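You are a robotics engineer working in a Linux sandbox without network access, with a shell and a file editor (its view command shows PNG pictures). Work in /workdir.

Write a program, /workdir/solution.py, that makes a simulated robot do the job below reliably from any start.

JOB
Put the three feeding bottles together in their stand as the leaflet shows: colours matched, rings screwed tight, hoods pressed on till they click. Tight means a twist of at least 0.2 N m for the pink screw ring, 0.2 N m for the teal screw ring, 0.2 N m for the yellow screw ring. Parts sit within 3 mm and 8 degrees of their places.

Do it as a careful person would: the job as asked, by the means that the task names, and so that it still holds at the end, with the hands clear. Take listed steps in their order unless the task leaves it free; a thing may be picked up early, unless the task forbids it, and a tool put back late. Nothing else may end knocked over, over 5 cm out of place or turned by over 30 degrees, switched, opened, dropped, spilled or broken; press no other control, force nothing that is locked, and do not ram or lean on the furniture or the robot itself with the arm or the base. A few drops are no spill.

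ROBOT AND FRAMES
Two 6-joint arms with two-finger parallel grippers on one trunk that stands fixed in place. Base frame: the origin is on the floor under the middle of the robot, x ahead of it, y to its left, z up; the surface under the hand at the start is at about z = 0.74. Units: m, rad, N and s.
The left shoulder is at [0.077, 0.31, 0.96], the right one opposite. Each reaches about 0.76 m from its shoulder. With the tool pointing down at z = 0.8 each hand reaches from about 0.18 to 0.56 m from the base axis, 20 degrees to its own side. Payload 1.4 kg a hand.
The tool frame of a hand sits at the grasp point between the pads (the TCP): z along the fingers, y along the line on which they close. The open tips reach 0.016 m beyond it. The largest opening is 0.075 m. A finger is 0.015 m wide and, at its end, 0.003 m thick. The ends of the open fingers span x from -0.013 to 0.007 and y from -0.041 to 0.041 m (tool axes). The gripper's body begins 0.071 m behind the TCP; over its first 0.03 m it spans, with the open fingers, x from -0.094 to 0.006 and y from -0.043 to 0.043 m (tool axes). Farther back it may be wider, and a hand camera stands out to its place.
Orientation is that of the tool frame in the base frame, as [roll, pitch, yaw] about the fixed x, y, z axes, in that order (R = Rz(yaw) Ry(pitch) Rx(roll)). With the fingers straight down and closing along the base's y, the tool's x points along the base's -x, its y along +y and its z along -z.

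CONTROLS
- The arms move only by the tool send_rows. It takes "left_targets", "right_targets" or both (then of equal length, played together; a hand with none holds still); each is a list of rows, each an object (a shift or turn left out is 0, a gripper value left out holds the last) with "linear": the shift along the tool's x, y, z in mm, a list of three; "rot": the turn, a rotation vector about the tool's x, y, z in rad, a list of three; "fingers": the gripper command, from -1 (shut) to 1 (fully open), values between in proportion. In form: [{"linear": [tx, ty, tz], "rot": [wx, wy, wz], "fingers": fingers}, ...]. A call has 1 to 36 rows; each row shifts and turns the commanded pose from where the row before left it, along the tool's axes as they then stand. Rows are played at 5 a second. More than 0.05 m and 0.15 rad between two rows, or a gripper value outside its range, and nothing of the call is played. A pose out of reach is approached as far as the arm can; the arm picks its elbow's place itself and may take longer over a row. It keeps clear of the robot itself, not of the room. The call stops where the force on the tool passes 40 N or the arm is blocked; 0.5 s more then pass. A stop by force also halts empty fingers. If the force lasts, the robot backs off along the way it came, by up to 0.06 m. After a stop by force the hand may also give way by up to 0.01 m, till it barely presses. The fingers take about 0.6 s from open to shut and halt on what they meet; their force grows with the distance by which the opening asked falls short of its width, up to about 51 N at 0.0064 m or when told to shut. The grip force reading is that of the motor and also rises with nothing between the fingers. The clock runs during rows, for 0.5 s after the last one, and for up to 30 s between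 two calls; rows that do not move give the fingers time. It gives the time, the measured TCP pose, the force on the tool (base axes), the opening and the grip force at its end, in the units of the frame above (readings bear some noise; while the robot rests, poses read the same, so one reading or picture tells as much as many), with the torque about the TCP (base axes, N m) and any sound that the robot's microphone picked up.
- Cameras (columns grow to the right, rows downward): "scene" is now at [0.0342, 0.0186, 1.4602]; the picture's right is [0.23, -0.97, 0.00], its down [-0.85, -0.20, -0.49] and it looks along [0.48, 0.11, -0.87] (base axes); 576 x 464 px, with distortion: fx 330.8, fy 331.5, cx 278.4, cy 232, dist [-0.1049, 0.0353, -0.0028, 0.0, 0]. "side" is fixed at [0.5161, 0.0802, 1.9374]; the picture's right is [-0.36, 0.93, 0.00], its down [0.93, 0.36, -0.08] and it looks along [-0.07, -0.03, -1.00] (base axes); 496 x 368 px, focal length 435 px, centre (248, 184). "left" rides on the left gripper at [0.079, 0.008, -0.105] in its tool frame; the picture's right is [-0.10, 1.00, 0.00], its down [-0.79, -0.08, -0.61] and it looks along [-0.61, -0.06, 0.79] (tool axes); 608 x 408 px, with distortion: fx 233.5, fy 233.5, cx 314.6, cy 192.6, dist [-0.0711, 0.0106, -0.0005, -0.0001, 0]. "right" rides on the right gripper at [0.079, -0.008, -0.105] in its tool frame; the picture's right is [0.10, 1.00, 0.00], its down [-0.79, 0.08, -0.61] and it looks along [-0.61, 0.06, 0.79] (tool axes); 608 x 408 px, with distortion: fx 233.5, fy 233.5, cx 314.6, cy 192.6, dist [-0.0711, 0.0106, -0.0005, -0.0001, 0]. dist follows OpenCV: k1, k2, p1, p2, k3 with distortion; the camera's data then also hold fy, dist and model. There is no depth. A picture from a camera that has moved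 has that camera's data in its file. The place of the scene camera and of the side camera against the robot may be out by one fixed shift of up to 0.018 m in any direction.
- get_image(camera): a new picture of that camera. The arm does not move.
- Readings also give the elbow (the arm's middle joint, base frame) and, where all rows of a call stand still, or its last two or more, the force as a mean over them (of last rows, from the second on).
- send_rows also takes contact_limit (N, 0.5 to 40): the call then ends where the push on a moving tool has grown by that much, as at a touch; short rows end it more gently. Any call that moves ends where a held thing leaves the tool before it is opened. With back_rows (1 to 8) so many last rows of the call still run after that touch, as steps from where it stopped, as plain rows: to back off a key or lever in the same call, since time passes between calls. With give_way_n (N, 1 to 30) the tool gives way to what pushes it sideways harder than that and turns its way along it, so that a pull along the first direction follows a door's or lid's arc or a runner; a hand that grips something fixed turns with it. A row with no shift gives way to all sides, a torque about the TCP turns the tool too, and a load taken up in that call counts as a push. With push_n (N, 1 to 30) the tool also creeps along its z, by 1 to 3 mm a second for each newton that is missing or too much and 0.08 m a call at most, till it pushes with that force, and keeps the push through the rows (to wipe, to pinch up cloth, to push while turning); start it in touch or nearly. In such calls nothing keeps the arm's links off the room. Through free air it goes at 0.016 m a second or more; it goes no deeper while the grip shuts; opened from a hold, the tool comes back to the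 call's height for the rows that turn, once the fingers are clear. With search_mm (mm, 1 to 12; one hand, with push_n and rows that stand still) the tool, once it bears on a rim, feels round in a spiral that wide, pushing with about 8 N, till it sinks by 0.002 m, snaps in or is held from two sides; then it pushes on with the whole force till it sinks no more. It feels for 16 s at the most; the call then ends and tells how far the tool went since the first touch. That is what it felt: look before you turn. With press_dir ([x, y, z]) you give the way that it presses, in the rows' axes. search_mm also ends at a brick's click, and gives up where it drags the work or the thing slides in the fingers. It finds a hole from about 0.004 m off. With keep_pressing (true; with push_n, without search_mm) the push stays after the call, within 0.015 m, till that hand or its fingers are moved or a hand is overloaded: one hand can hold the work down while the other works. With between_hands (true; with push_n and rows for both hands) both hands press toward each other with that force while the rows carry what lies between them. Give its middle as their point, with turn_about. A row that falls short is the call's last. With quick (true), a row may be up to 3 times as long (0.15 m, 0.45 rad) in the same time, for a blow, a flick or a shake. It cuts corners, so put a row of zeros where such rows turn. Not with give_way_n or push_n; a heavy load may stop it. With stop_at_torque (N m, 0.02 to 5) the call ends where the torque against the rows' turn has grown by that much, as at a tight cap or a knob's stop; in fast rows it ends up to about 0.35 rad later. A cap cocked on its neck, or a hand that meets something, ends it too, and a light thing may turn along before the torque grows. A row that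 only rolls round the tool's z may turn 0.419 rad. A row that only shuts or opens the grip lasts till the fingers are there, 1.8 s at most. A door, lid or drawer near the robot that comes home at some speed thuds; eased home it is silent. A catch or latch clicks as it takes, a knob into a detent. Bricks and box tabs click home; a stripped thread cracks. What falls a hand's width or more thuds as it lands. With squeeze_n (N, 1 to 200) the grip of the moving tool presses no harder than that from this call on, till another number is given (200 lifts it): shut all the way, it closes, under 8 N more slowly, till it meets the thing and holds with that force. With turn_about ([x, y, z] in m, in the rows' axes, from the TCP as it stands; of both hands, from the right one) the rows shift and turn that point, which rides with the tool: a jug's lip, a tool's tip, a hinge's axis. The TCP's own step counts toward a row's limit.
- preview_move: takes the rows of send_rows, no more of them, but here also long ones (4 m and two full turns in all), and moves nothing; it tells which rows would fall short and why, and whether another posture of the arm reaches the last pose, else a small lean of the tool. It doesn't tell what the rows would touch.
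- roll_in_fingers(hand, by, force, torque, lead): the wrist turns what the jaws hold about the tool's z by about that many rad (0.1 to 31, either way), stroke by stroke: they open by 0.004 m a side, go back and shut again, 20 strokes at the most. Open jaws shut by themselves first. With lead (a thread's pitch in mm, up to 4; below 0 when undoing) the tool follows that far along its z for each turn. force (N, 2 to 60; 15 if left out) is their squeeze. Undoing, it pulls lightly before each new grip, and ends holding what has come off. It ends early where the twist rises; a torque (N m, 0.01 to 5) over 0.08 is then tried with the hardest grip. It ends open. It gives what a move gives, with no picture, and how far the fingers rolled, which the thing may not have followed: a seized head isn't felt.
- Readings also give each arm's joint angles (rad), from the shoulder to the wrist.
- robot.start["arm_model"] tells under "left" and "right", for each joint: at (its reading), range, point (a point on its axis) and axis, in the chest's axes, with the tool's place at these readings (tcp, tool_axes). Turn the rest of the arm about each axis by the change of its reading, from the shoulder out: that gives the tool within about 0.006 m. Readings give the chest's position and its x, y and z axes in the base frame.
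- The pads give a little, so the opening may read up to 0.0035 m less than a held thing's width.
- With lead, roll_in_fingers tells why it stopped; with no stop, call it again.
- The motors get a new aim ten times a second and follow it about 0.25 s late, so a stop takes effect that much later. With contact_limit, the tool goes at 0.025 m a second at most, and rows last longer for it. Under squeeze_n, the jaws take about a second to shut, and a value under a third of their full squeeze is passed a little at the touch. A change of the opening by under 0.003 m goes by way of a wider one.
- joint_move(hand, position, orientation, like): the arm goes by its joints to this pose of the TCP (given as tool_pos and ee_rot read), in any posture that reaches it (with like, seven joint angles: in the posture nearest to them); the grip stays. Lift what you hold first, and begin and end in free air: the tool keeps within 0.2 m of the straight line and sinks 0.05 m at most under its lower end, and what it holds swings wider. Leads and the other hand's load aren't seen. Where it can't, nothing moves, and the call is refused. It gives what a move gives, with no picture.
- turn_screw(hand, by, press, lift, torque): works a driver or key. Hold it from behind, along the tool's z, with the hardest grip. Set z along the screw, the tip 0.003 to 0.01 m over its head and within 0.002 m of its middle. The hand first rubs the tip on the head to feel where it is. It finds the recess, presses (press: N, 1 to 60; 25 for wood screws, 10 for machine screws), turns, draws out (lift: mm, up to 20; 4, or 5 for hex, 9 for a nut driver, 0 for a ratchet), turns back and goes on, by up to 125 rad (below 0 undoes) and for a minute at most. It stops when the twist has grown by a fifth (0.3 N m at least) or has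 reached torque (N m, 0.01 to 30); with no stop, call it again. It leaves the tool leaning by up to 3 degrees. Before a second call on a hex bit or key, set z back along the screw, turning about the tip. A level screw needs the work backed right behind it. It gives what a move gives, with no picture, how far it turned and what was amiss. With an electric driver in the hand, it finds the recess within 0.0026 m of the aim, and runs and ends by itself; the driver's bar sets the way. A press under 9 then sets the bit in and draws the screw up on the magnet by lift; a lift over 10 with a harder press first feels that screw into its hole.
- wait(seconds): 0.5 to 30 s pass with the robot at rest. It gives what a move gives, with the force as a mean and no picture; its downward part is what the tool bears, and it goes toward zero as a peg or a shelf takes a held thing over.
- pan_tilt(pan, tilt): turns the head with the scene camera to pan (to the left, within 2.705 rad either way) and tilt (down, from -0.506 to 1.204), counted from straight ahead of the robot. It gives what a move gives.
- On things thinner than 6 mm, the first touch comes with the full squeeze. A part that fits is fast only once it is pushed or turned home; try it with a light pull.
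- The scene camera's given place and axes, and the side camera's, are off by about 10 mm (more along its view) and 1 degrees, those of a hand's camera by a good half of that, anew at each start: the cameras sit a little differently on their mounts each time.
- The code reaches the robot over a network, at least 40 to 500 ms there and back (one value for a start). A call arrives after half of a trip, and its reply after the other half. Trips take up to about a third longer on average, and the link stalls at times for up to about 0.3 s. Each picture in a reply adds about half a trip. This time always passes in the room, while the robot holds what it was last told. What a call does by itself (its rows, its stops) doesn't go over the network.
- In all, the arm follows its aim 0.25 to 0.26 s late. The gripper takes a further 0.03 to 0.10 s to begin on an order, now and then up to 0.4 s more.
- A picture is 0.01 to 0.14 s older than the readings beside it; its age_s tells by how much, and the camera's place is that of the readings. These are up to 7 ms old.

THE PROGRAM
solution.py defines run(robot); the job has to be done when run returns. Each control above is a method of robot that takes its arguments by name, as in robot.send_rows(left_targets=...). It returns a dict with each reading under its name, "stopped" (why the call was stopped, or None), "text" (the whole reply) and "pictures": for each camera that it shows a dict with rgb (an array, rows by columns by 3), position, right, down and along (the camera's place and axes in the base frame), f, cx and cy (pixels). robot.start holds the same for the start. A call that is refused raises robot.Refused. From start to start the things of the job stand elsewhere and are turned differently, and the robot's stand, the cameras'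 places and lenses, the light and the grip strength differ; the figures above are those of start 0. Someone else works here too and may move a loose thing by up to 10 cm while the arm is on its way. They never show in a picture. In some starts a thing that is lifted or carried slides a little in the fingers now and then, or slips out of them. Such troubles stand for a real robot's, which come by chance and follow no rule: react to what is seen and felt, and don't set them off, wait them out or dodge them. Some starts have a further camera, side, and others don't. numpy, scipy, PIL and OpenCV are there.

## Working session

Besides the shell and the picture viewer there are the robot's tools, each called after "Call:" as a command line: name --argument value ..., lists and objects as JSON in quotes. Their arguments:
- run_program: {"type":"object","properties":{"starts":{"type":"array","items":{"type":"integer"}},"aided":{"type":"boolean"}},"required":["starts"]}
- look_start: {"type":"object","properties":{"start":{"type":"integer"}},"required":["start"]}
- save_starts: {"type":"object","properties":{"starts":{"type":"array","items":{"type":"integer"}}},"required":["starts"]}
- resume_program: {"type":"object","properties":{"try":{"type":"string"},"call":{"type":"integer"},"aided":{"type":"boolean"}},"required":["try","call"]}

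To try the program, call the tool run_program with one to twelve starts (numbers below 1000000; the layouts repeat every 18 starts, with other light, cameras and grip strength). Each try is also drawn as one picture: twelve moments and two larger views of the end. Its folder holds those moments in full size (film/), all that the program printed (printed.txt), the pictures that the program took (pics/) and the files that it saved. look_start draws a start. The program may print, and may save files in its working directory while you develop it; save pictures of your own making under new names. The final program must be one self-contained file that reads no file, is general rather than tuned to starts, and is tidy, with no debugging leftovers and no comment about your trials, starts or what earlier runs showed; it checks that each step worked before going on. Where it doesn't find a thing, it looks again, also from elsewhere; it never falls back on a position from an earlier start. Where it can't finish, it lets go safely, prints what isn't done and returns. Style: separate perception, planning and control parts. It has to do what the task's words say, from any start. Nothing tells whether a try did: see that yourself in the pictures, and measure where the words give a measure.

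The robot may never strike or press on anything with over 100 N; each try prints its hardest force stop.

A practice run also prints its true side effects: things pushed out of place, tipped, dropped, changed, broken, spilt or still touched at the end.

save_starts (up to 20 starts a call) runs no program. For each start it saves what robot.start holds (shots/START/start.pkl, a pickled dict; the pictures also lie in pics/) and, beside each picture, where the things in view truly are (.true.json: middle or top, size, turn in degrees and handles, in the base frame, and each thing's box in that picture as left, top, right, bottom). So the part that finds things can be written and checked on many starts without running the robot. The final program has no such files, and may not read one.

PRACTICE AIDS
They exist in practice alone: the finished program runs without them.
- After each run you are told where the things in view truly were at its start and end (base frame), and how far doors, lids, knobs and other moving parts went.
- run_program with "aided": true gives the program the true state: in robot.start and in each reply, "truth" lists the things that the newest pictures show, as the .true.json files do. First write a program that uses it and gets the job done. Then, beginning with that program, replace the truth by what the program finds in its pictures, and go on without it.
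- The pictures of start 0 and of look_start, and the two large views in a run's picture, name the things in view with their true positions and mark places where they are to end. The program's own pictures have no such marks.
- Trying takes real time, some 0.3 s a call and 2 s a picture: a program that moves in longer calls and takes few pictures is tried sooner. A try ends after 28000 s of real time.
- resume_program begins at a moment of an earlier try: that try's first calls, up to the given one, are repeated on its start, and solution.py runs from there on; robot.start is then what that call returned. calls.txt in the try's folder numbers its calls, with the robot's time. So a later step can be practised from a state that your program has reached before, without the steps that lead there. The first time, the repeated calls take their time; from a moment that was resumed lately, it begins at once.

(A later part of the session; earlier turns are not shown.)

View /workdir/v/a.png

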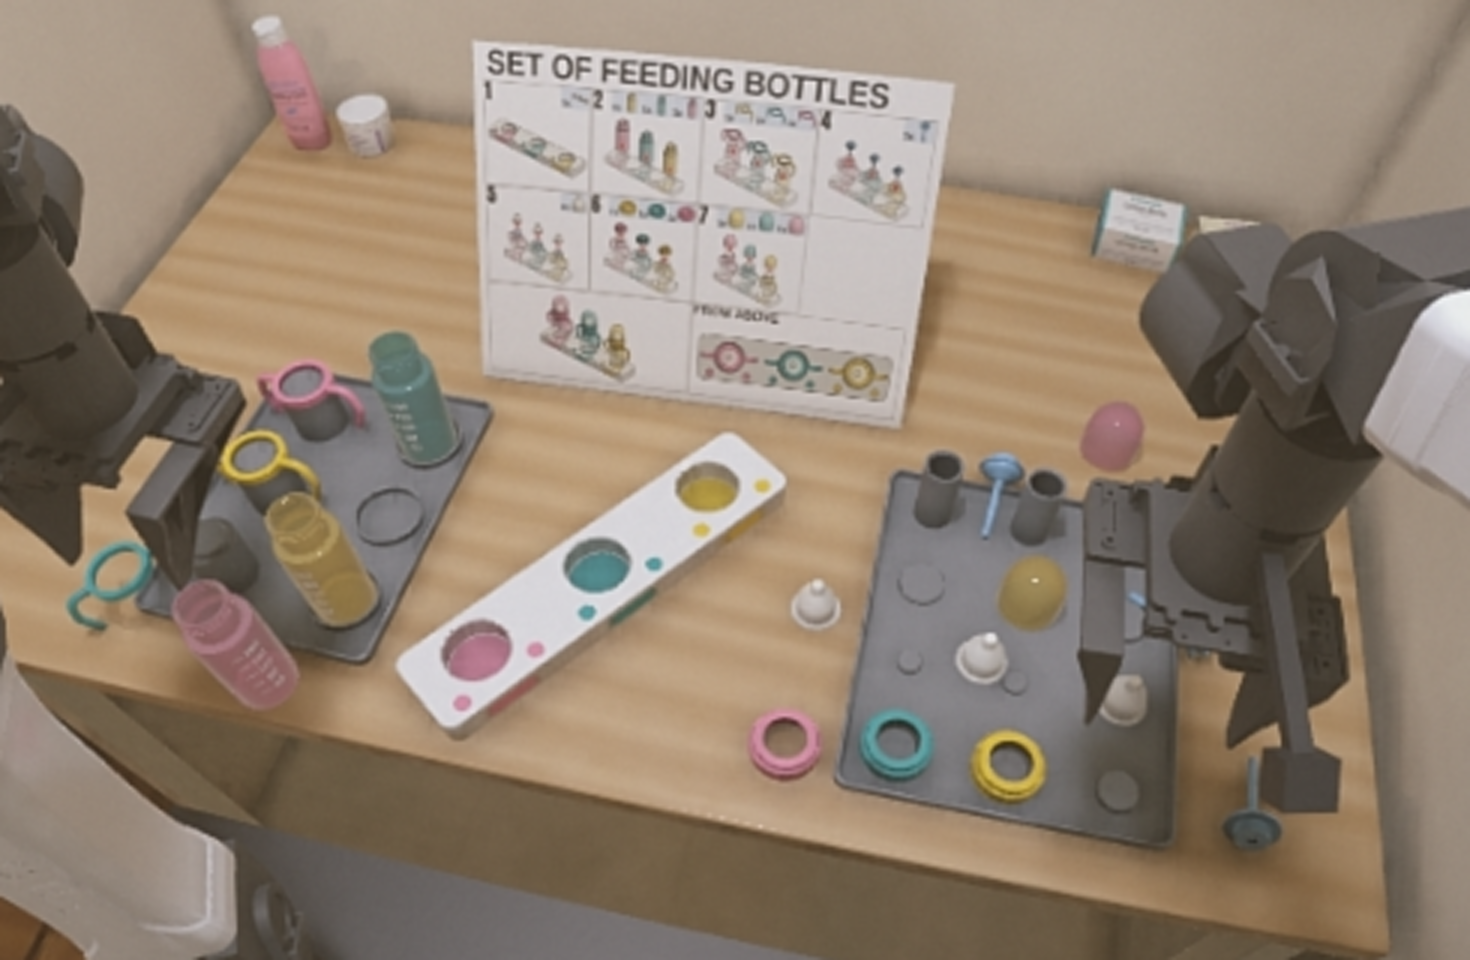

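View /workdir/v/g0.png

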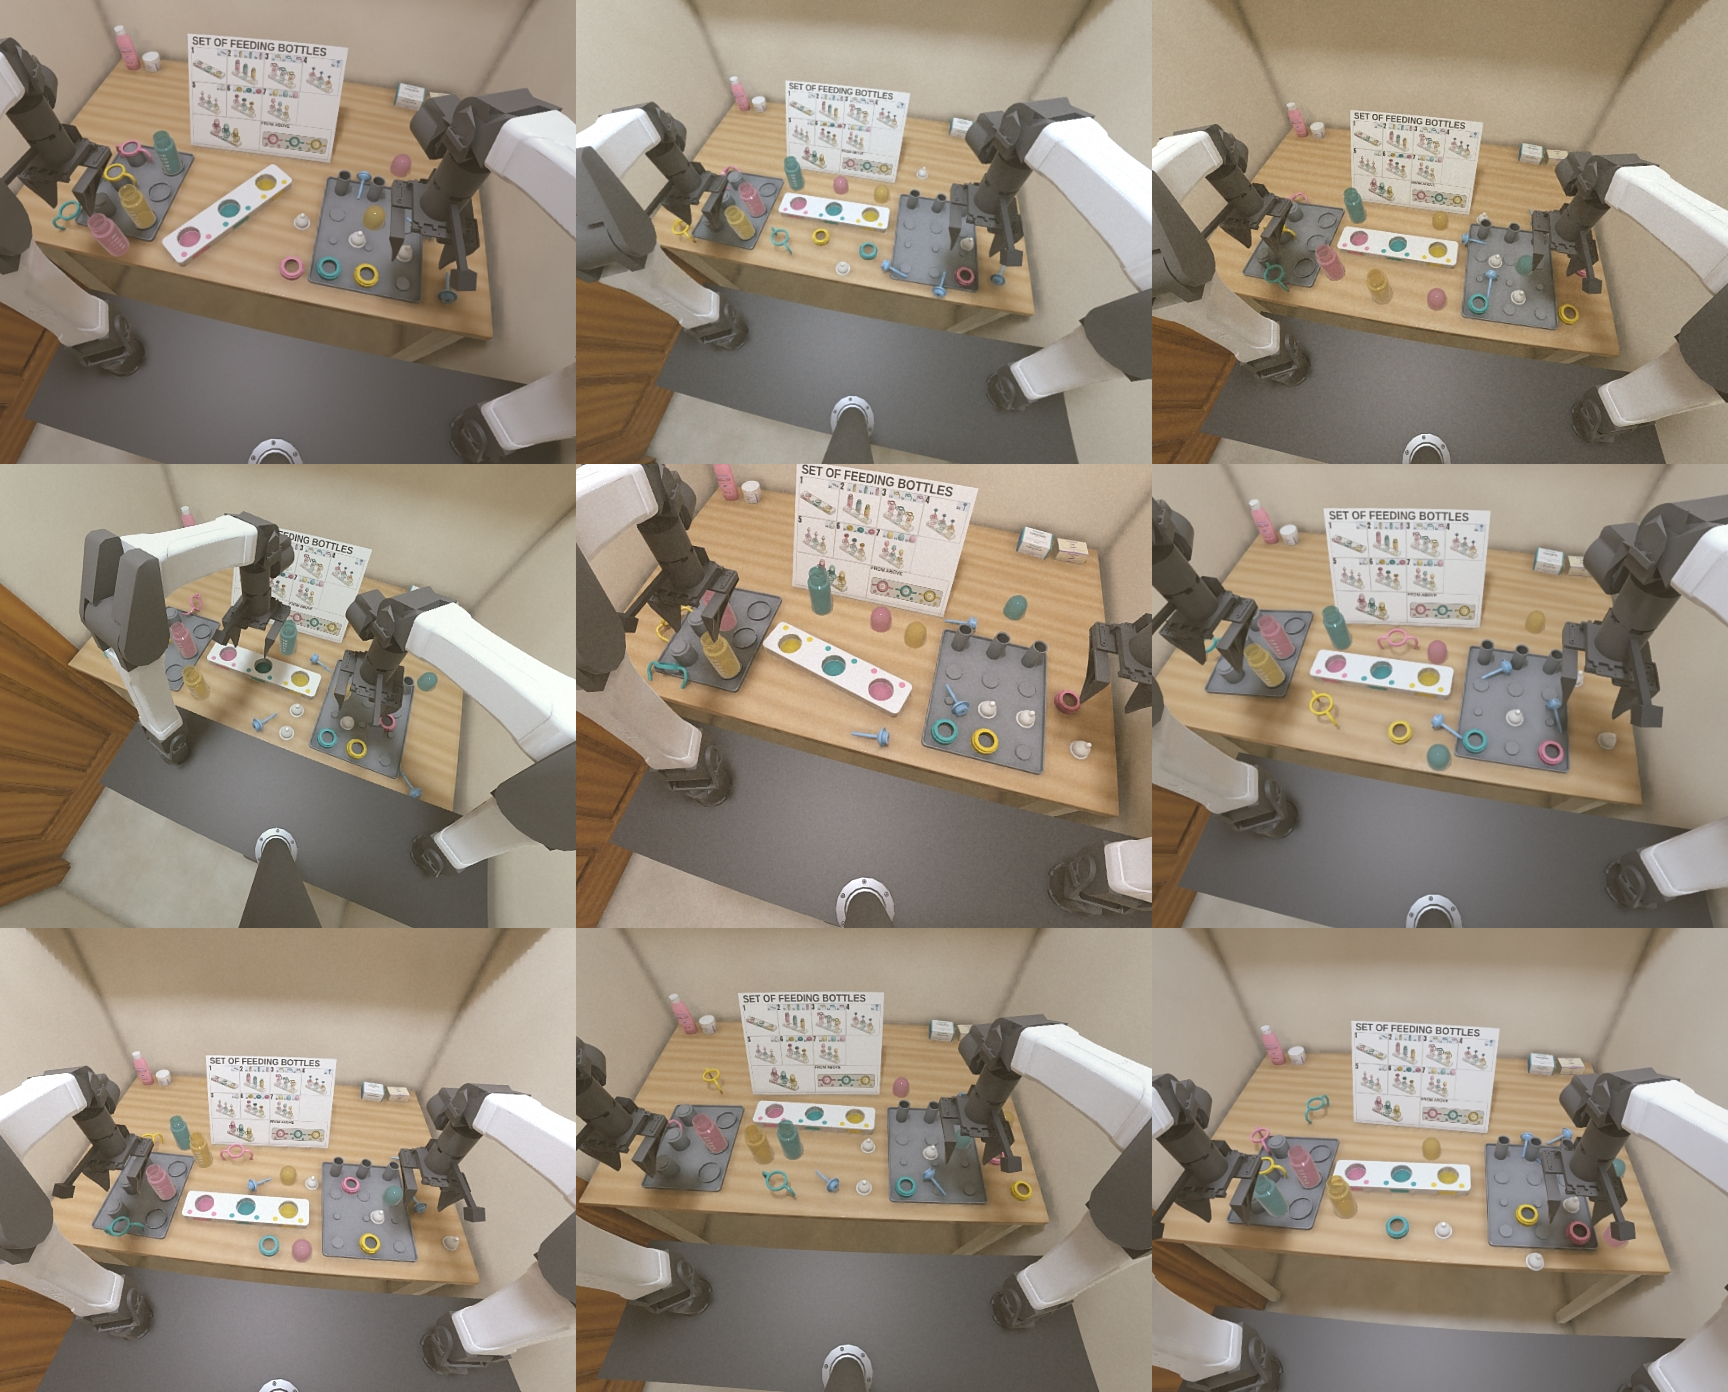

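View /workdir/v/g1.png

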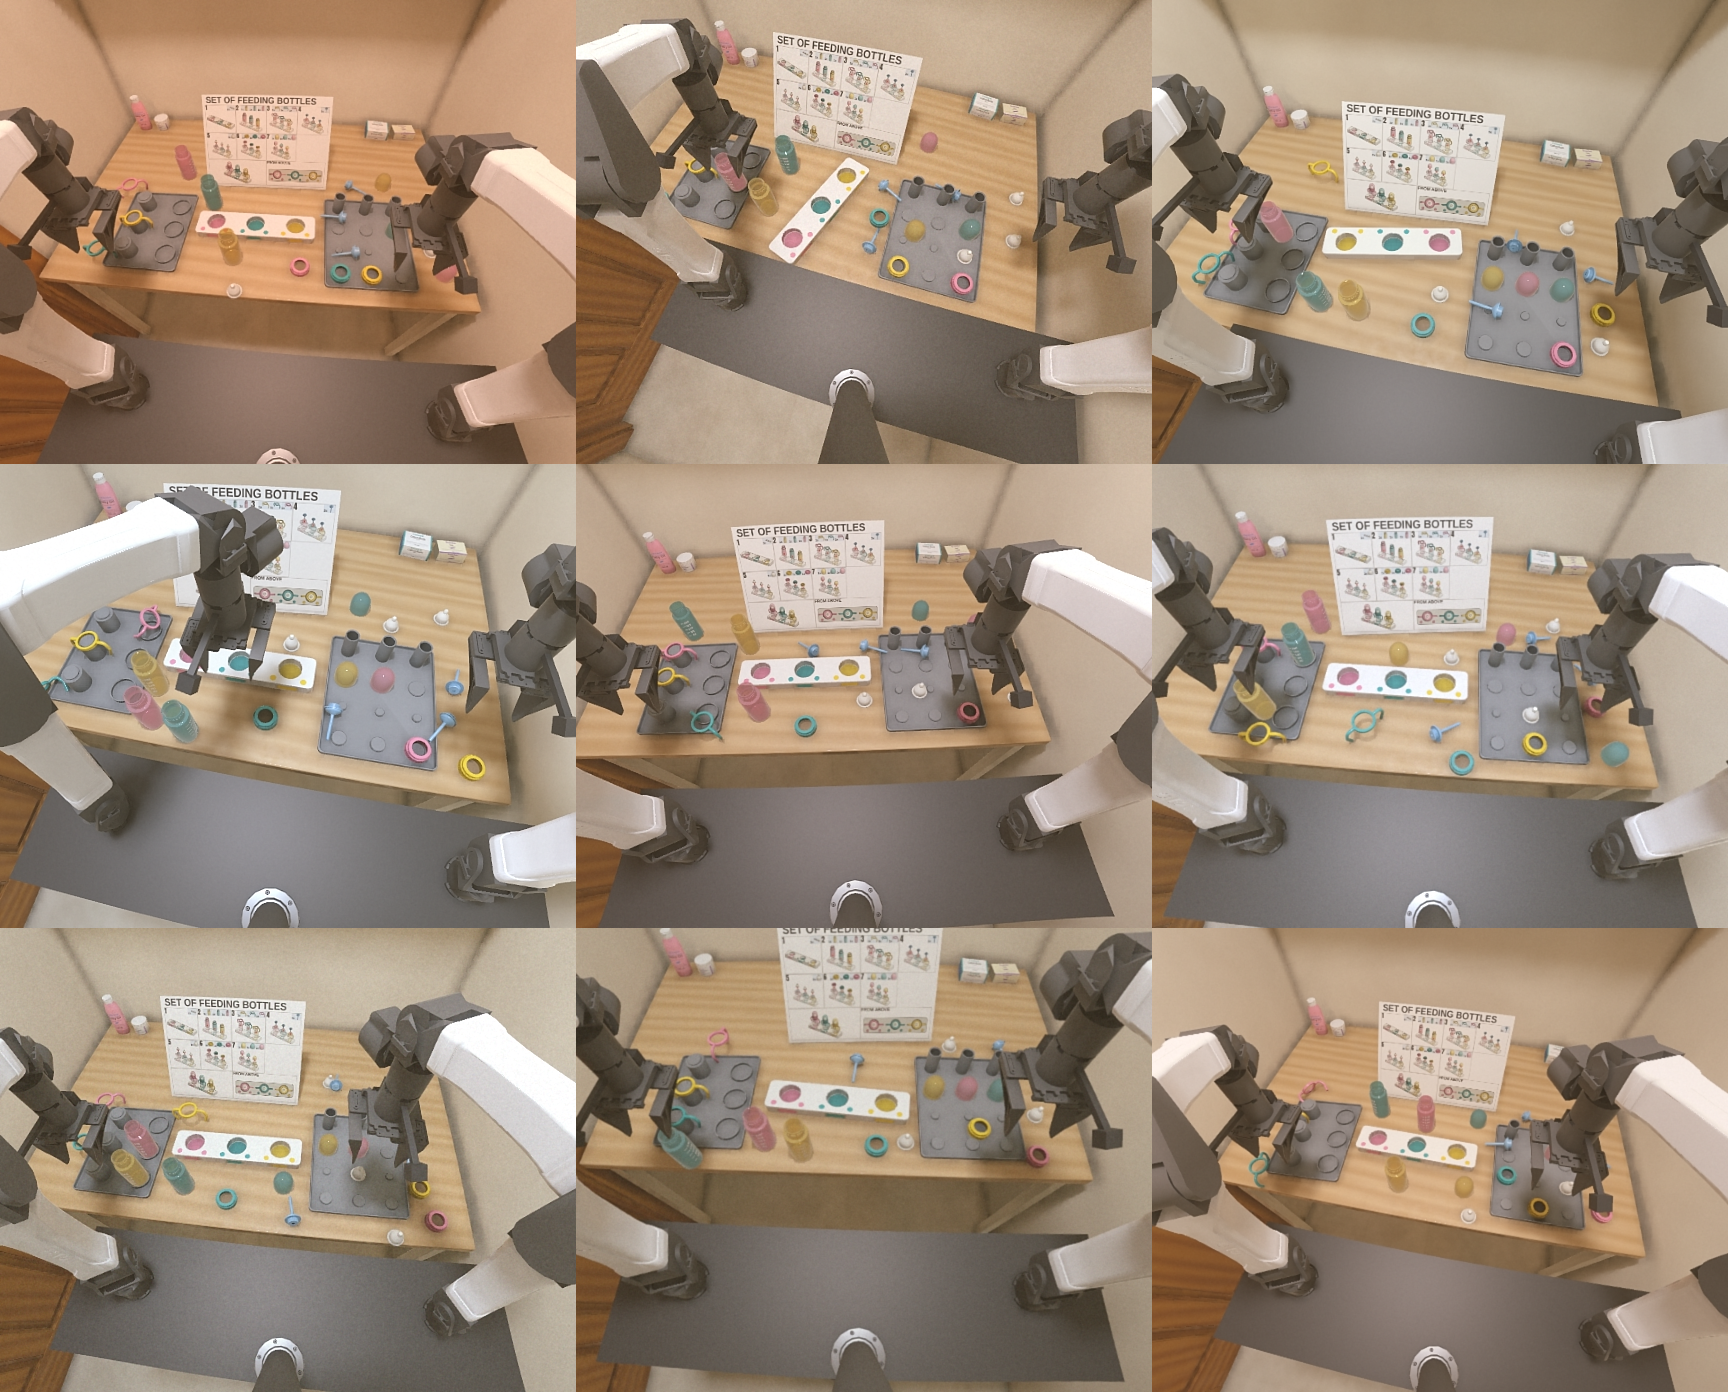

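```bash
cd /workdir; cat > tr.py <<'E'
import json,glob,pickle
def truth(i):
    out={}
    for f in glob.glob(f'shots/{i}/pics/*.true.json'):
        for t in json.load(open(f))['things']:
            out[(t['name'],tuple(t['centre']))]=t
    return sorted(out.values(),key=lambda t:t['name'].split()[::-1])
if __name__=='__main__':
  for i in range(18):
    T=truth(i)
    d=pickle.load(open(f'shots/{i}/start.pkl','rb'))
    print('==',i,len(T),d['left_tool_pos'],d['right_tool_pos'],d['chest position'],list(d['pictures']))
    if i<4:
      for t in T: print('  ',t['name'],t['centre'],t['size'],t['yaw'],t['tilt'],{k:v for k,v in t.items() if k not in('name','centre','size','yaw','tilt','box','foot_top_z')})
E
python3 tr.py
```

```text
== 0 16 [0.2698, 0.4555, 0.9925] [0.2937, -0.158, 0.9971] [-0.0001, -0.0001, 0.9599] ['scene', 'right', 'left', 'side']
   pink feeding bottle [0.309, 0.488, 0.802] [0.056, 0.056, 0.124] -28.0 0 {}
   teal feeding bottle [0.582, 0.447, 0.806] [0.056, 0.056, 0.124] -92.0 0 {}
   yellow feeding bottle [0.398, 0.452, 0.806] [0.056, 0.056, 0.124] -92.0 0 {}
   pink handle collar [0.585, 0.564, 0.775] [0.114, 0.056, 0.056] -92.0 0 {}
   teal handle collar [0.357, 0.632, 0.769] [0.114, 0.056, 0.056] 142.0 3 {}
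   yellow handle collar [0.493, 0.567, 0.775] [0.114, 0.056, 0.056] -92.0 0 {}
   pink teat hood [0.719, -0.192, 0.766] [0.056, 0.056, 0.052] 28.0 0 {}
   pink screw ring [0.346, 0.051, 0.75] [0.057, 0.057, 0.02] 179.0 0 {}
   teal screw ring [0.362, -0.035, 0.754] [0.057, 0.057, 0.02] -90.0 0 {}
   white bottle stand [0.464, 0.236, 0.754] [0.37, 0.085, 0.028] -35.0 0 {}
   vent straw [0.622, -0.088, 0.755] [0.042, 0.042, 0.082] 74.0 80 {}
   vent straw [0.375, -0.315, 0.753] [0.042, 0.042, 0.082] -102.0 76 {}
   vent straw [0.525, -0.249, 0.756] [0.042, 0.042, 0.082] -34.0 82 {}
   teat [0.479, 0.051, 0.76] [0.042, 0.042, 0.04] 168.0 0 {}
   teat [0.456, -0.094, 0.764] [0.042, 0.042, 0.04] 96.0 0 {}
   teat [0.442, -0.211, 0.764] [0.042, 0.042, 0.04] -90.0 0 {}
== 1 16 [0.2771, 0.4437, 0.964] [0.2929, -0.1649, 1.0275] [0.0, 0.0, 0.9599] ['scene', 'right', 'left', 'side']
   pink feeding bottle [0.469, 0.443, 0.806] [0.056, 0.056, 0.124] -91.0 0 {}
   teal feeding bottle [0.608, 0.342, 0.802] [0.056, 0.056, 0.124] -82.0 0 {}
   yellow feeding bottle [0.377, 0.445, 0.806] [0.056, 0.056, 0.124] -91.0 0 {}
   pink handle collar [0.585, 0.605, 0.756] [0.114, 0.056, 0.056] -1.0 63 {}
   teal handle collar [0.36, 0.308, 0.767] [0.114, 0.056, 0.056] 51.0 0 {}
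   yellow handle collar [0.331, 0.646, 0.767] [0.114, 0.056, 0.056] -122.0 0 {}
   pink teat hood [0.621, 0.177, 0.766] [0.056, 0.056, 0.052] 61.0 0 {}
   pink screw ring [0.353, -0.26, 0.754] [0.057, 0.057, 0.02] -90.0 0 {}
   teal screw ring [0.386, 0.037, 0.75] [0.057, 0.057, 0.02] -89.0 0 {}
   white bottle stand [0.505, 0.175, 0.754] [0.37, 0.085, 0.028] -90.0 0 {}
   vent straw [0.319, -0.192, 0.756] [0.042, 0.042, 0.082] -107.0 81 {}
   vent straw [0.335, -0.051, 0.755] [0.042, 0.042, 0.082] 16.0 80 {}
   vent straw [0.382, -0.373, 0.753] [0.042, 0.042, 0.082] -162.0 76 {}
   teat [0.744, -0.112, 0.76] [0.042, 0.042, 0.04] -54.0 0 {}
   teat [0.316, 0.103, 0.76] [0.042, 0.042, 0.04] 83.0 0 {}
   teat [0.468, -0.273, 0.764] [0.042, 0.042, 0.04] 56.0 0 {}
== 2 16 [0.2779, 0.4426, 0.9633] [0.3309, -0.2127, 0.9642] [0.0, -0.0, 0.9598] ['scene', 'right', 'left', 'side']
   pink feeding bottle [0.344, 0.342, 0.802] [0.056, 0.056, 0.124] -120.0 0 {}
   teal feeding bottle [0.558, 0.34, 0.802] [0.056, 0.056, 0.124] 163.0 0 {}
   yellow feeding bottle [0.299, 0.187, 0.802] [0.056, 0.056, 0.124] -63.0 0 {}
   pink handle collar [0.556, 0.576, 0.761] [0.114, 0.056, 0.056] -30.0 49 {}
   teal handle collar [0.285, 0.495, 0.769] [0.114, 0.056, 0.056] -126.0 3 {}
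   yellow handle collar [0.43, 0.557, 0.775] [0.114, 0.056, 0.056] -90.0 0 {}
   pink teat hood [0.307, 0.031, 0.766] [0.056, 0.056, 0.052] 10.0 0 {}
   pink screw ring [0.476, -0.401, 0.75] [0.057, 0.057, 0.02] 91.0 0 {}
   teal screw ring [0.312, -0.085, 0.754] [0.057, 0.057, 0.02] -90.0 0 {}
   white bottle stand [0.455, 0.175, 0.754] [0.37, 0.085, 0.028] -90.0 0 {}
   vent straw [0.652, -0.256, 0.753] [0.042, 0.042, 0.082] -81.0 76 {}
   vent straw [0.518, -0.059, 0.755] [0.042, 0.042, 0.082] -177.0 80 {}
   vent straw [0.372, -0.113, 0.757] [0.042, 0.042, 0.082] 98.0 76 {}
   teat [0.615, -0.083, 0.76] [0.042, 0.042, 0.04] 118.0 0 {}
   teat [0.351, -0.198, 0.764] [0.042, 0.042, 0.04] -62.0 0 {}
   teat [0.457, -0.129, 0.764] [0.042, 0.042, 0.04] -74.0 0 {}
== 3 16 [0.3323, 0.2131, 0.9642] [0.2683, -0.0564, 0.964] [0.0001, 0.0001, 0.9601] ['scene', 'right', 'left', 'side']
   pink feeding bottle [0.38, 0.49, 0.806] [0.056, 0.056, 0.124] -90.0 0 {}
   teal feeding bottle [0.516, 0.183, 0.802] [0.056, 0.056, 0.124] -102.0 0 {}
   yellow feeding bottle [0.261, 0.377, 0.802] [0.056, 0.056, 0.124] -81.0 0 {}
   pink handle collar [0.565, 0.586, 0.756] [0.114, 0.056, 0.056] 12.0 63 {}
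   teal handle collar [0.263, 0.701, 0.769] [0.114, 0.056, 0.056] -122.0 3 {}
   yellow handle collar [0.38, 0.607, 0.775] [0.114, 0.056, 0.056] -90.0 0 {}
   pink teat hood [0.628, -0.152, 0.766] [0.056, 0.056, 0.052] 77.0 0 {}
   pink screw ring [0.374, -0.187, 0.754] [0.057, 0.057, 0.02] -106.0 0 {}
   teal screw ring [0.262, -0.035, 0.754] [0.057, 0.057, 0.02] -90.0 0 {}
   white bottle stand [0.405, 0.225, 0.754] [0.37, 0.085, 0.028] -90.0 0 {}
   vent straw [0.247, 0.149, 0.753] [0.042, 0.042, 0.082] -125.0 76 {}
   vent straw [0.494, 0.054, 0.753] [0.042, 0.042, 0.082] 161.0 76 {}
   vent straw [0.221, -0.285, 0.753] [0.042, 0.042, 0.082] -44.0 76 {}
   teat [0.315, 0.076, 0.76] [0.042, 0.042, 0.04] 28.0 0 {}
   teat [0.237, 0.079, 0.76] [0.042, 0.042, 0.04] -170.0 0 {}
   teat [0.331, -0.079, 0.764] [0.042, 0.042, 0.04] 25.0 0 {}
== 4 16 [0.2946, 0.4083, 0.9623] [0.3397, -0.3038, 0.9652] [-0.0001, 0.0, 0.9598] ['scene', 'right', 'left', 'side']
== 5 16 [0.2795, 0.4403, 1.0062] [0.2859, -0.1726, 1.0248] [0.0, -0.0001, 0.96] ['scene', 'right', 'left', 'side']
== 6 16 [0.3044, 0.3907, 0.9635] [0.326, -0.2796, 0.9658] [-0.0, 0.0, 0.9598] ['scene', 'right', 'left', 'side']
== 7 16 [0.2782, 0.4389, 0.9631] [0.328, -0.2191, 0.9659] [0.0001, -0.0002, 0.9598] ['scene', 'right', 'left', 'side']
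== 8 16 [0.2941, 0.4135, 0.9621] [0.3346, -0.2085, 0.9647] [0.0002, -0.0, 0.9602] ['scene', 'right', 'left', 'side']
== 9 16 [0.296, 0.4128, 1.0055] [0.3114, -0.2414, 0.9903] [0.0002, -0.0001, 0.96] ['scene', 'right', 'left', 'side']
== 10 16 [0.2974, 0.4018, 0.9636] [0.3283, -0.3173, 0.9653] [0.0, -0.0, 0.96] ['scene', 'right', 'left', 'side']
== 11 16 [0.2905, 0.4239, 1.0078] [0.3062, -0.3025, 1.0085] [-0.0002, -0.0001, 0.96] ['scene', 'right', 'left', 'side']
== 12 16 [0.304, 0.1396, 0.9848] [0.3074, -0.3011, 0.9834] [0.0003, 0.0, 0.96] ['scene', 'right', 'left', 'side']
== 13 16 [0.2933, 0.4137, 0.963] [0.3102, -0.2423, 0.9642] [0.0002, 0.0002, 0.96] ['scene', 'right', 'left', 'side']
== 14 16 [0.296, 0.407, 0.9607] [0.3062, -0.2475, 0.9642] [0.0002, 0.0001, 0.9599] ['scene', 'right', 'left', 'side']
== 15 16 [0.2727, 0.4538, 0.9627] [0.3007, -0.1418, 1.0228] [-0.0, 0.0002, 0.9599] ['scene', 'right', 'left', 'side']
== 16 16 [0.3006, 0.3936, 0.9629] [0.2919, -0.2649, 1.018] [0.0002, -0.0001, 0.9601] ['scene', 'right', 'left', 'side']
== 17 16 [0.2825, 0.4338, 0.9629] [0.2929, -0.1596, 1.0117] [-0.0, 0.0, 0.9598] ['scene', 'right', 'left', 'side']
```

Call:
look_start --start 4

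```text
clock: 0.0
left_tool_pos: [0.2946, 0.4083, 0.9623]
left_ee_rot: [3.131, -0.007, -3.14]
left_force: [-0.2, 0.4, -0.6]
left_wrist_torque: [-0.02, -0.01, -0.01]
left_finger_gap: 0.075
left_grip_force: 0.0
left_joint angles: [-0.365, 0.106, 0.0, 1.784, 1.255, 1.583, -0.361]
left_elbow: [0.105, 0.317, 1.2218]
right_tool_pos: [0.3397, -0.3038, 0.9652]
right_ee_rot: [3.135, 0.002, -3.131]
right_force: [-0.7, 0.3, -0.4]
right_wrist_torque: [-0.02, 0.01, 0.0]
right_finger_gap: 0.075
right_grip_force: 0.1
right_joint angles: [-0.014, 0.195, 0.0, 1.669, 1.276, 1.564, -0.024]
right_elbow: [0.131, -0.301, 1.2192]
chest position: [-0.0001, 0.0, 0.9598]
chest axes: [[1.0, -0.0002, 0.0], [0.0002, 1.0, 0.0], [0.0, 0.0, 1.0]]
head pan, tilt: [0.274, 1.091]
pictures: runs/002_start4/pics/000_scene.png, runs/002_start4/pics/000_right.png, runs/002_start4/pics/000_left.png, runs/002_start4/pics/000_side.png
```

```bash
cd /workdir; python3 -c "
from tr import *
for key in ['stand','feeding','collar','straw','ring','hood']:
  print(key)
  for i in range(18):
    print(i,' | '.join('%s %s y%d t%d'%(t['name'][:4],t['centre'],t['yaw'],t['tilt']) for t in truth(i) if key in t['name']))
print('teat')
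for i in range(18):
    print(i,' | '.join('%s t%d'%(t['centre'],t['tilt']) for t in truth(i) if 'teat'== t['name']))
"
```

```text
stand
0 whit [0.464, 0.236, 0.754] y-35 t0
1 whit [0.505, 0.175, 0.754] y-90 t0
2 whit [0.455, 0.175, 0.754] y-90 t0
3 whit [0.405, 0.225, 0.754] y-90 t0
4 whit [0.404, 0.191, 0.754] y75 t0
5 whit [0.455, 0.225, 0.754] y-90 t0
6 whit [0.385, 0.135, 0.754] y-89 t0
7 whit [0.586, 0.133, 0.754] y-93 t0
8 whit [0.549, 0.138, 0.754] y-89 t0
9 whit [0.555, 0.125, 0.754] y-90 t0
10 whit [0.37, 0.21, 0.754] y-19 t0
11 whit [0.478, 0.187, 0.754] y101 t0
12 whit [0.455, 0.175, 0.754] y-90 t0
13 whit [0.505, 0.125, 0.754] y-90 t0
14 whit [0.455, 0.125, 0.754] y-90 t0
15 whit [0.455, 0.175, 0.754] y-90 t0
16 whit [0.521, 0.068, 0.754] y-95 t0
17 whit [0.494, 0.15, 0.754] y-91 t0
feeding
0 pink [0.309, 0.488, 0.802] y-28 t0 | teal [0.582, 0.447, 0.806] y-92 t0 | yell [0.398, 0.452, 0.806] y-92 t0
1 pink [0.469, 0.443, 0.806] y-91 t0 | teal [0.608, 0.342, 0.802] y-82 t0 | yell [0.377, 0.445, 0.806] y-91 t0
2 pink [0.344, 0.342, 0.802] y-120 t0 | teal [0.558, 0.34, 0.802] y163 t0 | yell [0.299, 0.187, 0.802] y-63 t0
3 pink [0.38, 0.49, 0.806] y-90 t0 | teal [0.516, 0.183, 0.802] y-102 t0 | yell [0.261, 0.377, 0.802] y-81 t0
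4 pink [0.463, 0.508, 0.806] y35 t0 | teal [0.581, 0.282, 0.802] y-165 t0 | yell [0.338, 0.44, 0.806] y-90 t0
5 pink [0.491, 0.521, 0.806] y-84 t0 | teal [0.549, 0.368, 0.802] y166 t0 | yell [0.399, 0.512, 0.806] y-84 t0
6 pink [0.421, 0.397, 0.806] y-92 t0 | teal [0.627, 0.401, 0.802] y79 t0 | yell [0.558, 0.311, 0.802] y-94 t0
7 pink [0.477, 0.413, 0.806] y-90 t0 | teal [0.467, 0.184, 0.802] y20 t0 | yell [0.449, 0.266, 0.802] y85 t0
8 pink [0.53, 0.39, 0.806] y-90 t0 | teal [0.436, 0.451, 0.806] y128 t0 | yell [0.448, 0.27, 0.802] y164 t0
9 pink [0.786, 0.408, 0.802] y-12 t0 | teal [0.647, 0.28, 0.802] y5 t0 | yell [0.447, 0.18, 0.802] y137 t0
10 pink [0.38, 0.49, 0.806] y-90 t0 | teal [0.485, 0.357, 0.802] y-83 t0 | yell [0.332, 0.366, 0.802] y-121 t0
11 pink [0.45, 0.5, 0.806] y-178 t0 | teal [0.285, 0.322, 0.802] y-11 t0 | yell [0.284, 0.225, 0.802] y40 t0
12 pink [0.282, 0.344, 0.802] y118 t0 | teal [0.266, 0.256, 0.802] y-11 t0 | yell [0.367, 0.362, 0.802] y-80 t0
13 pink [0.39, 0.243, 0.802] y143 t0 | teal [0.682, 0.498, 0.802] y-68 t0 | yell [0.616, 0.302, 0.802] y145 t0
14 pink [0.644, 0.374, 0.802] y0 t0 | teal [0.522, 0.39, 0.806] y-90 t0 | yell [0.353, 0.448, 0.806] y101 t0
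15 pink [0.43, 0.44, 0.806] y-90 t0 | teal [0.331, 0.304, 0.802] y-161 t0 | yell [0.338, 0.44, 0.806] y-90 t0
16 pink [0.405, 0.243, 0.802] y-84 t0 | teal [0.349, 0.421, 0.802] y-9 t0 | yell [0.379, 0.149, 0.802] y-67 t0
17 pink [0.593, 0.139, 0.802] y-82 t0 | teal [0.626, 0.3, 0.802] y-124 t0 | yell [0.37, 0.178, 0.802] y159 t0
collar
0 pink [0.585, 0.564, 0.775] y-92 t0 | teal [0.357, 0.632, 0.769] y142 t3 | yell [0.493, 0.567, 0.775] y-92 t0
1 pink [0.585, 0.605, 0.756] y-1 t63 | teal [0.36, 0.308, 0.767] y51 t0 | yell [0.331, 0.646, 0.767] y-122 t0
2 pink [0.556, 0.576, 0.761] y-30 t49 | teal [0.285, 0.495, 0.769] y-126 t3 | yell [0.43, 0.557, 0.775] y-90 t0
3 pink [0.565, 0.586, 0.756] y12 t63 | teal [0.263, 0.701, 0.769] y-122 t3 | yell [0.38, 0.607, 0.775] y-90 t0
4 pink [0.582, 0.593, 0.769] y-110 t3 | teal [0.275, 0.576, 0.757] y-88 t56 | yell [0.419, 0.63, 0.756] y153 t63
5 pink [0.551, 0.202, 0.767] y99 t0 | teal [0.446, 0.723, 0.769] y125 t3 | yell [0.326, 0.334, 0.767] y49 t0
6 pink [0.575, 0.198, 0.767] y-83 t0 | teal [0.277, 0.466, 0.769] y105 t3 | yell [0.59, 0.518, 0.769] y-37 t3
7 pink [0.5, 0.586, 0.761] y-51 t50 | teal [0.348, 0.202, 0.767] y-121 t0 | yell [0.72, 0.491, 0.767] y-140 t0
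8 pink [0.643, 0.568, 0.769] y-141 t3 | teal [0.789, 0.441, 0.767] y157 t0 | yell [0.53, 0.507, 0.775] y-90 t0
9 pink [0.679, 0.586, 0.767] y121 t0 | teal [0.415, 0.585, 0.769] y86 t3 | yell [0.53, 0.507, 0.775] y-90 t0
10 pink [0.526, 0.63, 0.769] y-36 t3 | teal [0.246, 0.668, 0.767] y54 t0 | yell [0.38, 0.607, 0.775] y-90 t0
11 pink [0.435, 0.609, 0.771] y177 t0 | teal [0.303, 0.623, 0.769] y-32 t3 | yell [0.683, 0.469, 0.767] y79 t0
12 pink [0.54, 0.456, 0.76] y-1 t51 | teal [0.282, 0.622, 0.756] y148 t63 | yell [0.43, 0.557, 0.775] y-90 t0
13 pink [0.572, 0.507, 0.775] y-90 t0 | teal [0.343, 0.371, 0.769] y53 t3 | yell [0.48, 0.507, 0.775] y-90 t0
14 pink [0.522, 0.507, 0.775] y-90 t0 | teal [0.325, 0.181, 0.767] y-43 t0 | yell [0.272, 0.419, 0.767] y95 t0
15 pink [0.574, 0.624, 0.767] y-50 t0 | teal [0.413, 0.627, 0.769] y-105 t3 | yell [0.555, 0.34, 0.767] y91 t0
16 pink [0.701, 0.417, 0.769] y-6 t3 | teal [0.436, 0.462, 0.775] y-90 t0 | yell [0.528, 0.462, 0.775] y-90 t0
17 pink [0.658, 0.567, 0.756] y-26 t63 | teal [0.325, 0.587, 0.767] y-164 t0 | yell [0.529, 0.579, 0.769] y93 t3
straw
0 vent [0.622, -0.088, 0.755] y74 t80 | vent [0.375, -0.315, 0.753] y-102 t76 | vent [0.525, -0.249, 0.756] y-34 t82
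1 vent [0.319, -0.192, 0.756] y-107 t81 | vent [0.335, -0.051, 0.755] y16 t80 | vent [0.382, -0.373, 0.753] y-162 t76
2 vent [0.652, -0.256, 0.753] y-81 t76 | vent [0.518, -0.059, 0.755] y-177 t80 | vent [0.372, -0.113, 0.757] y98 t76
3 vent [0.247, 0.149, 0.753] y-125 t76 | vent [0.494, 0.054, 0.753] y161 t76 | vent [0.221, -0.285, 0.753] y-44 t76
4 vent [0.261, 0.069, 0.753] y6 t76 | vent [0.396, -0.093, 0.757] y-55 t76 | vent [0.618, -0.08, 0.753] y-1 t76
5 vent [0.331, 0.031, 0.758] y152 t86 | vent [0.508, -0.068, 0.76] y32 t80 | vent [0.406, -0.225, 0.757] y105 t76
6 vent [0.484, 0.106, 0.753] y-146 t76 | vent [0.625, -0.378, 0.753] y164 t76 | vent [0.463, -0.386, 0.753] y-84 t76
7 vent [0.376, 0.08, 0.753] y-39 t76 | vent [0.701, -0.359, 0.753] y-137 t76 | vent [0.373, -0.216, 0.758] y126 t79
8 vent [0.721, -0.315, 0.753] y29 t76 | vent [0.681, -0.21, 0.756] y73 t81 | vent [0.602, -0.256, 0.757] y-63 t76
9 vent [0.609, -0.118, 0.761] y-9 t82 | vent [0.742, -0.203, 0.753] y161 t76 | vent [0.475, -0.151, 0.757] y6 t76
10 vent [0.318, 0.044, 0.753] y-104 t76 | vent [0.477, 0.032, 0.758] y150 t86 | vent [0.529, -0.13, 0.76] y3 t82
11 vent [0.342, -0.075, 0.761] y-13 t83 | vent [0.556, -0.14, 0.755] y-103 t73 | vent [0.474, -0.365, 0.753] y179 t76
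12 vent [0.342, -0.062, 0.757] y83 t76 | vent [0.369, -0.311, 0.758] y55 t85 | vent [0.51, -0.359, 0.753] y-112 t76
13 vent [0.599, 0.124, 0.753] y-40 t76 | vent [0.569, -0.195, 0.757] y-24 t76 | vent [0.581, -0.075, 0.758] y159 t85
14 vent [0.336, -0.011, 0.753] y-149 t76 | vent [0.641, -0.27, 0.753] y-147 t76 | vent [0.529, -0.387, 0.753] y-61 t76
15 vent [0.477, -0.323, 0.753] y66 t76 | vent [0.288, 0.004, 0.753] y-76 t76 | vent [0.755, -0.111, 0.753] y-110 t76
16 vent [0.634, 0.026, 0.753] y86 t76 | vent [0.671, -0.439, 0.753] y-56 t76 | vent [0.71, -0.403, 0.753] y-75 t76
17 vent [0.554, -0.098, 0.758] y2 t77 | vent [0.675, -0.212, 0.753] y164 t76 | vent [0.56, -0.426, 0.753] y154 t76
ring
0 pink [0.346, 0.051, 0.75] y179 t0 | teal [0.362, -0.035, 0.754] y-90 t0
1 pink [0.353, -0.26, 0.754] y-90 t0 | teal [0.386, 0.037, 0.75] y-89 t0
2 pink [0.476, -0.401, 0.75] y91 t0 | teal [0.312, -0.085, 0.754] y-90 t0
3 pink [0.374, -0.187, 0.754] y-106 t0 | teal [0.262, -0.035, 0.754] y-90 t0
4 pink [0.461, -0.357, 0.75] y18 t0 | teal [0.312, -0.085, 0.754] y-90 t0
5 pink [0.312, -0.211, 0.754] y-90 t0 | teal [0.312, -0.035, 0.754] y-90 t0
6 pink [0.501, -0.182, 0.754] y161 t0 | teal [0.285, 0.056, 0.75] y97 t0
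7 pink [0.472, -0.407, 0.75] y180 t0 | teal [0.362, -0.135, 0.754] y-90 t0
8 pink [0.412, -0.311, 0.754] y-90 t0 | teal [0.404, 0.13, 0.75] y173 t0
9 pink [0.427, -0.02, 0.75] y135 t0 | teal [0.412, -0.135, 0.754] y-90 t0
10 pink [0.262, -0.211, 0.754] y-90 t0 | teal [0.388, 0.045, 0.75] y180 t0
11 pink [0.262, -0.261, 0.754] y-90 t0 | teal [0.274, 0.064, 0.75] y-4 t0
12 pink [0.312, -0.261, 0.754] y-90 t0 | teal [0.33, 0.086, 0.75] y-56 t0
13 pink [0.362, -0.311, 0.754] y-90 t0 | teal [0.343, 0.117, 0.75] y-93 t0
14 pink [0.428, -0.398, 0.75] y-156 t0 | teal [0.257, -0.05, 0.75] y91 t0
15 pink [0.291, -0.375, 0.75] y-5 t0 | teal [0.302, 0.178, 0.75] y10 t0
16 pink [0.382, -0.433, 0.75] y-16 t0 | teal [0.398, -0.033, 0.75] y-11 t0
17 pink [0.38, -0.408, 0.75] y163 t0 | teal [0.449, -0.13, 0.754] y22 t0
hood
0 pink [0.719, -0.192, 0.766] y28 t0
1 pink [0.621, 0.177, 0.766] y61 t0
2 pink [0.307, 0.031, 0.766] y10 t0
3 pink [0.628, -0.152, 0.766] y77 t0
4 pink [0.568, 0.119, 0.766] y-169 t0
5 pink [0.546, 0.093, 0.766] y-96 t0
6 pink [0.278, -0.034, 0.766] y91 t0
7 pink [0.72, -0.139, 0.766] y-69 t0
8 pink [0.409, -0.405, 0.766] y-121 t0
9 pink [0.435, -0.44, 0.766] y-86 t0
10 pink [0.701, -0.047, 0.766] y-74 t0
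11 pink [0.421, -0.173, 0.77] y-90 t0
12 pink [0.471, -0.173, 0.77] y-90 t0
13 pink [0.667, -0.405, 0.766] y178 t0
14 pink [0.643, -0.171, 0.766] y26 t0
15 pink [0.491, -0.173, 0.77] y-90 t0
16 pink [0.571, -0.273, 0.77] y-90 t0
17 pink [0.554, -0.275, 0.77] y159 t0
teat
0 [0.479, 0.051, 0.76] t0 | [0.456, -0.094, 0.764] t0 | [0.442, -0.211, 0.764] t0
1 [0.744, -0.112, 0.76] t0 | [0.316, 0.103, 0.76] t0 | [0.468, -0.273, 0.764] t0
2 [0.615, -0.083, 0.76] t0 | [0.351, -0.198, 0.764] t0 | [0.457, -0.129, 0.764] t0
3 [0.315, 0.076, 0.76] t0 | [0.237, 0.079, 0.76] t0 | [0.331, -0.079, 0.764] t0
4 [0.351, -0.388, 0.76] t0 | [0.392, -0.173, 0.764] t0 | [0.392, -0.261, 0.764] t0
5 [0.39, -0.125, 0.764] t0 | [0.531, -0.283, 0.76] t0 | [0.367, -0.351, 0.76] t0
6 [0.502, -0.059, 0.76] t0 | [0.399, -0.258, 0.764] t0 | [0.332, -0.467, 0.76] t0
7 [0.492, -0.033, 0.76] t0 | [0.36, -0.024, 0.76] t0 | [0.474, -0.214, 0.764] t0
8 [0.405, 0.018, 0.76] t0 | [0.338, -0.199, 0.76] t0 | [0.492, -0.311, 0.764] t0
9 [0.341, 0.158, 0.76] t0 | [0.615, -0.415, 0.76] t0 | [0.508, -0.417, 0.76] t0
10 [0.577, -0.351, 0.76] t0 | [0.429, -0.347, 0.76] t0 | [0.342, -0.211, 0.764] t0
11 [0.298, -0.352, 0.76] t0 | [0.627, -0.291, 0.76] t0 | [0.361, 0.038, 0.76] t0
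12 [0.546, 0.061, 0.76] t0 | [0.656, -0.195, 0.76] t0 | [0.71, -0.336, 0.76] t0
13 [0.416, -0.039, 0.76] t0 | [0.436, -0.192, 0.764] t0 | [0.405, -0.461, 0.76] t0
14 [0.554, -0.017, 0.76] t0 | [0.392, -0.223, 0.764] t0 | [0.697, -0.321, 0.76] t0
15 [0.748, -0.087, 0.76] t0 | [0.412, -0.173, 0.764] t0 | [0.241, -0.266, 0.76] t0
16 [0.413, -0.106, 0.76] t0 | [0.506, -0.457, 0.76] t0 | [0.739, -0.248, 0.76] t0
17 [0.712, -0.357, 0.76] t0 | [0.309, -0.034, 0.76] t0 | [0.442, -0.311, 0.764] t0
```

View /workdir/runs/002_start4/pics/000_scene.png

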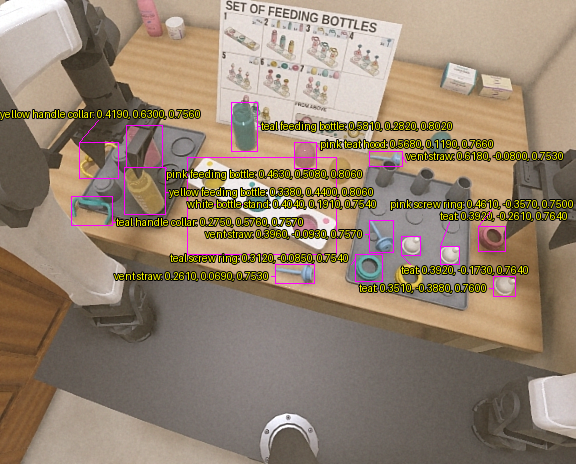

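```bash
cd /workdir; python3 -c "
import cv2, numpy as np
ims=[cv2.imread(f'shots/{i}/pics/000_side.png') for i in range(18)]
print([i.shape for i in ims])
g=np.vstack([np.hstack(ims[r*3:r*3+3]) for r in range(3)])
cv2.imwrite(f'v/g0.png',g)
ims=[cv2.imread(f'shots/{i}/pics/000_{c}.png') for i in (1,4,9) for c in ('left','right')]
g=np.vstack([np.hstack(ims[r*2:r*2+2]) for r in range(3)])
cv2.imwrite(f'v/g1.png',cv2.resize(g,None,fx=1.3,fy=1.3))
import pickle
for i in range(18):
  d=pickle.load(open(f'shots/{i}/start.pkl','rb'))
  print(i,[(c,p['f'],p['cx'],p['cy'],list(np.round(p.get('dist',[0])[:2],3).tolist())) for c,p in d['pictures'].items() if c!='right'], d['pictures']['scene']['position'],d['pictures']['side']['position'])
"
```

```text
[(368, 496, 3), (368, 496, 3), (368, 496, 3), (368, 496, 3), (368, 496, 3), (368, 496, 3), (368, 496, 3), (368, 496, 3), (368, 496, 3), (368, 496, 3), (368, 496, 3), (368, 496, 3), (368, 496, 3), (368, 496, 3), (368, 496, 3), (368, 496, 3), (368, 496, 3), (368, 496, 3)]
0 [('scene', 330.8, 278.4, 232.0, [-0.105, 0.035]), ('left', 233.5, 314.6, 192.6, [-0.071, 0.011]), ('side', 434.8, 248.0, 184.0, [0])] [0.0342 0.0186 1.4602] [0.5161 0.0802 1.9374]
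1 [('scene', 253.1, 278.4, 232.0, [-0.105, 0.035]), ('left', 233.5, 314.6, 192.6, [-0.071, 0.011]), ('side', 436.3, 248.0, 184.0, [0])] [0.0351 0.0158 1.4604] [0.0773 0.1367 1.9503]
2 [('scene', 270.4, 278.4, 232.0, [-0.105, 0.035]), ('left', 233.5, 314.6, 192.6, [-0.071, 0.011]), ('side', 370.5, 248.0, 184.0, [0])] [0.0444 0.0134 1.4689] [0.1541 0.3909 1.8388]
3 [('scene', 252.6, 278.4, 232.0, [-0.105, 0.035]), ('left', 233.5, 314.6, 192.6, [-0.071, 0.011]), ('side', 420.3, 248.0, 184.0, [0])] [0.0239 0.0281 1.4545] [-0.0417  0.1866  1.8922]
4 [('scene', 334.1, 278.4, 232.0, [-0.105, 0.035]), ('left', 233.5, 314.6, 192.6, [-0.071, 0.011]), ('side', 505.5, 248.0, 184.0, [0])] [0.0301 0.0214 1.4573] [-0.056   0.3832  2.2079]
5 [('scene', 309.0, 278.4, 232.0, [-0.105, 0.035]), ('left', 233.5, 314.6, 192.6, [-0.071, 0.011]), ('side', 462.0, 248.0, 184.0, [0])] [0.0352 0.0157 1.4605] [0.8049 0.0133 2.2915]
6 [('scene', 259.7, 278.4, 232.0, [-0.105, 0.035]), ('left', 233.5, 314.6, 192.6, [-0.071, 0.011]), ('side', 329.7, 248.0, 184.0, [0])] [0.049  0.0073 1.4732] [ 0.5509 -0.154   1.9099]
7 [('scene', 283.3, 278.4, 232.0, [-0.105, 0.035]), ('left', 233.5, 314.6, 192.6, [-0.071, 0.011]), ('side', 423.9, 248.0, 184.0, [0])] [0.0389 0.0032 1.4625] [0.5612 0.0275 1.9553]
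8 [('scene', 319.3, 278.4, 232.0, [-0.105, 0.035]), ('left', 233.5, 314.6, 192.6, [-0.071, 0.011]), ('side', 361.6, 248.0, 184.0, [0])] [0.0503 0.0068 1.4746] [ 0.2495 -0.1843  1.8846]
9 [('scene', 280.2, 278.4, 232.0, [-0.105, 0.035]), ('left', 233.5, 314.6, 192.6, [-0.071, 0.011]), ('side', 343.4, 248.0, 184.0, [0])] [0.0452 0.008  1.469 ] [ 0.2429 -0.2599  1.858 ]
10 [('scene', 268.1, 278.4, 232.0, [-0.105, 0.035]), ('left', 233.5, 314.6, 192.6, [-0.071, 0.011]), ('side', 338.9, 248.0, 184.0, [0])] [0.0253 0.0199 1.4536] [0.1169 0.2565 1.9108]
11 [('scene', 313.3, 278.4, 232.0, [-0.105, 0.035]), ('left', 233.5, 314.6, 192.6, [-0.071, 0.011]), ('side', 477.0, 248.0, 184.0, [0])] [0.0429 0.0154 1.4677] [-0.072   0.3986  2.1947]
12 [('scene', 333.7, 278.4, 232.0, [-0.105, 0.035]), ('left', 233.5, 314.6, 192.6, [-0.071, 0.011]), ('side', 405.6, 248.0, 184.0, [0])] [0.0313 0.0135 1.4569] [0.6324 0.3226 1.9362]
13 [('scene', 291.1, 278.4, 232.0, [-0.105, 0.035]), ('left', 233.5, 314.6, 192.6, [-0.071, 0.011]), ('side', 381.7, 248.0, 184.0, [0])] [ 0.0364 -0.0032  1.4603] [0.5752 0.0464 1.9256]
14 [('scene', 314.1, 278.4, 232.0, [-0.105, 0.035]), ('left', 233.5, 314.6, 192.6, [-0.071, 0.011]), ('side', 366.1, 248.0, 184.0, [0])] [0.0362 0.0058 1.4602] [ 0.597  -0.1211  1.8504]
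15 [('scene', 291.1, 278.4, 232.0, [-0.105, 0.035]), ('left', 233.5, 314.6, 192.6, [-0.071, 0.011]), ('side', 405.2, 248.0, 184.0, [0])] [0.0368 0.0087 1.461 ] [0.0518 0.2103 1.8578]
16 [('scene', 324.5, 278.4, 232.0, [-0.105, 0.035]), ('left', 233.5, 314.6, 192.6, [-0.071, 0.011]), ('side', 418.8, 248.0, 184.0, [0])] [0.0308 0.0024 1.4557] [ 0.2331 -0.1325  1.8828]
17 [('scene', 272.3, 278.4, 232.0, [-0.105, 0.035]), ('left', 233.5, 314.6, 192.6, [-0.071, 0.011]), ('side', 505.5, 248.0, 184.0, [0])] [0.0377 0.0162 1.4628] [ 0.0742 -0.3438  2.194 ]
```

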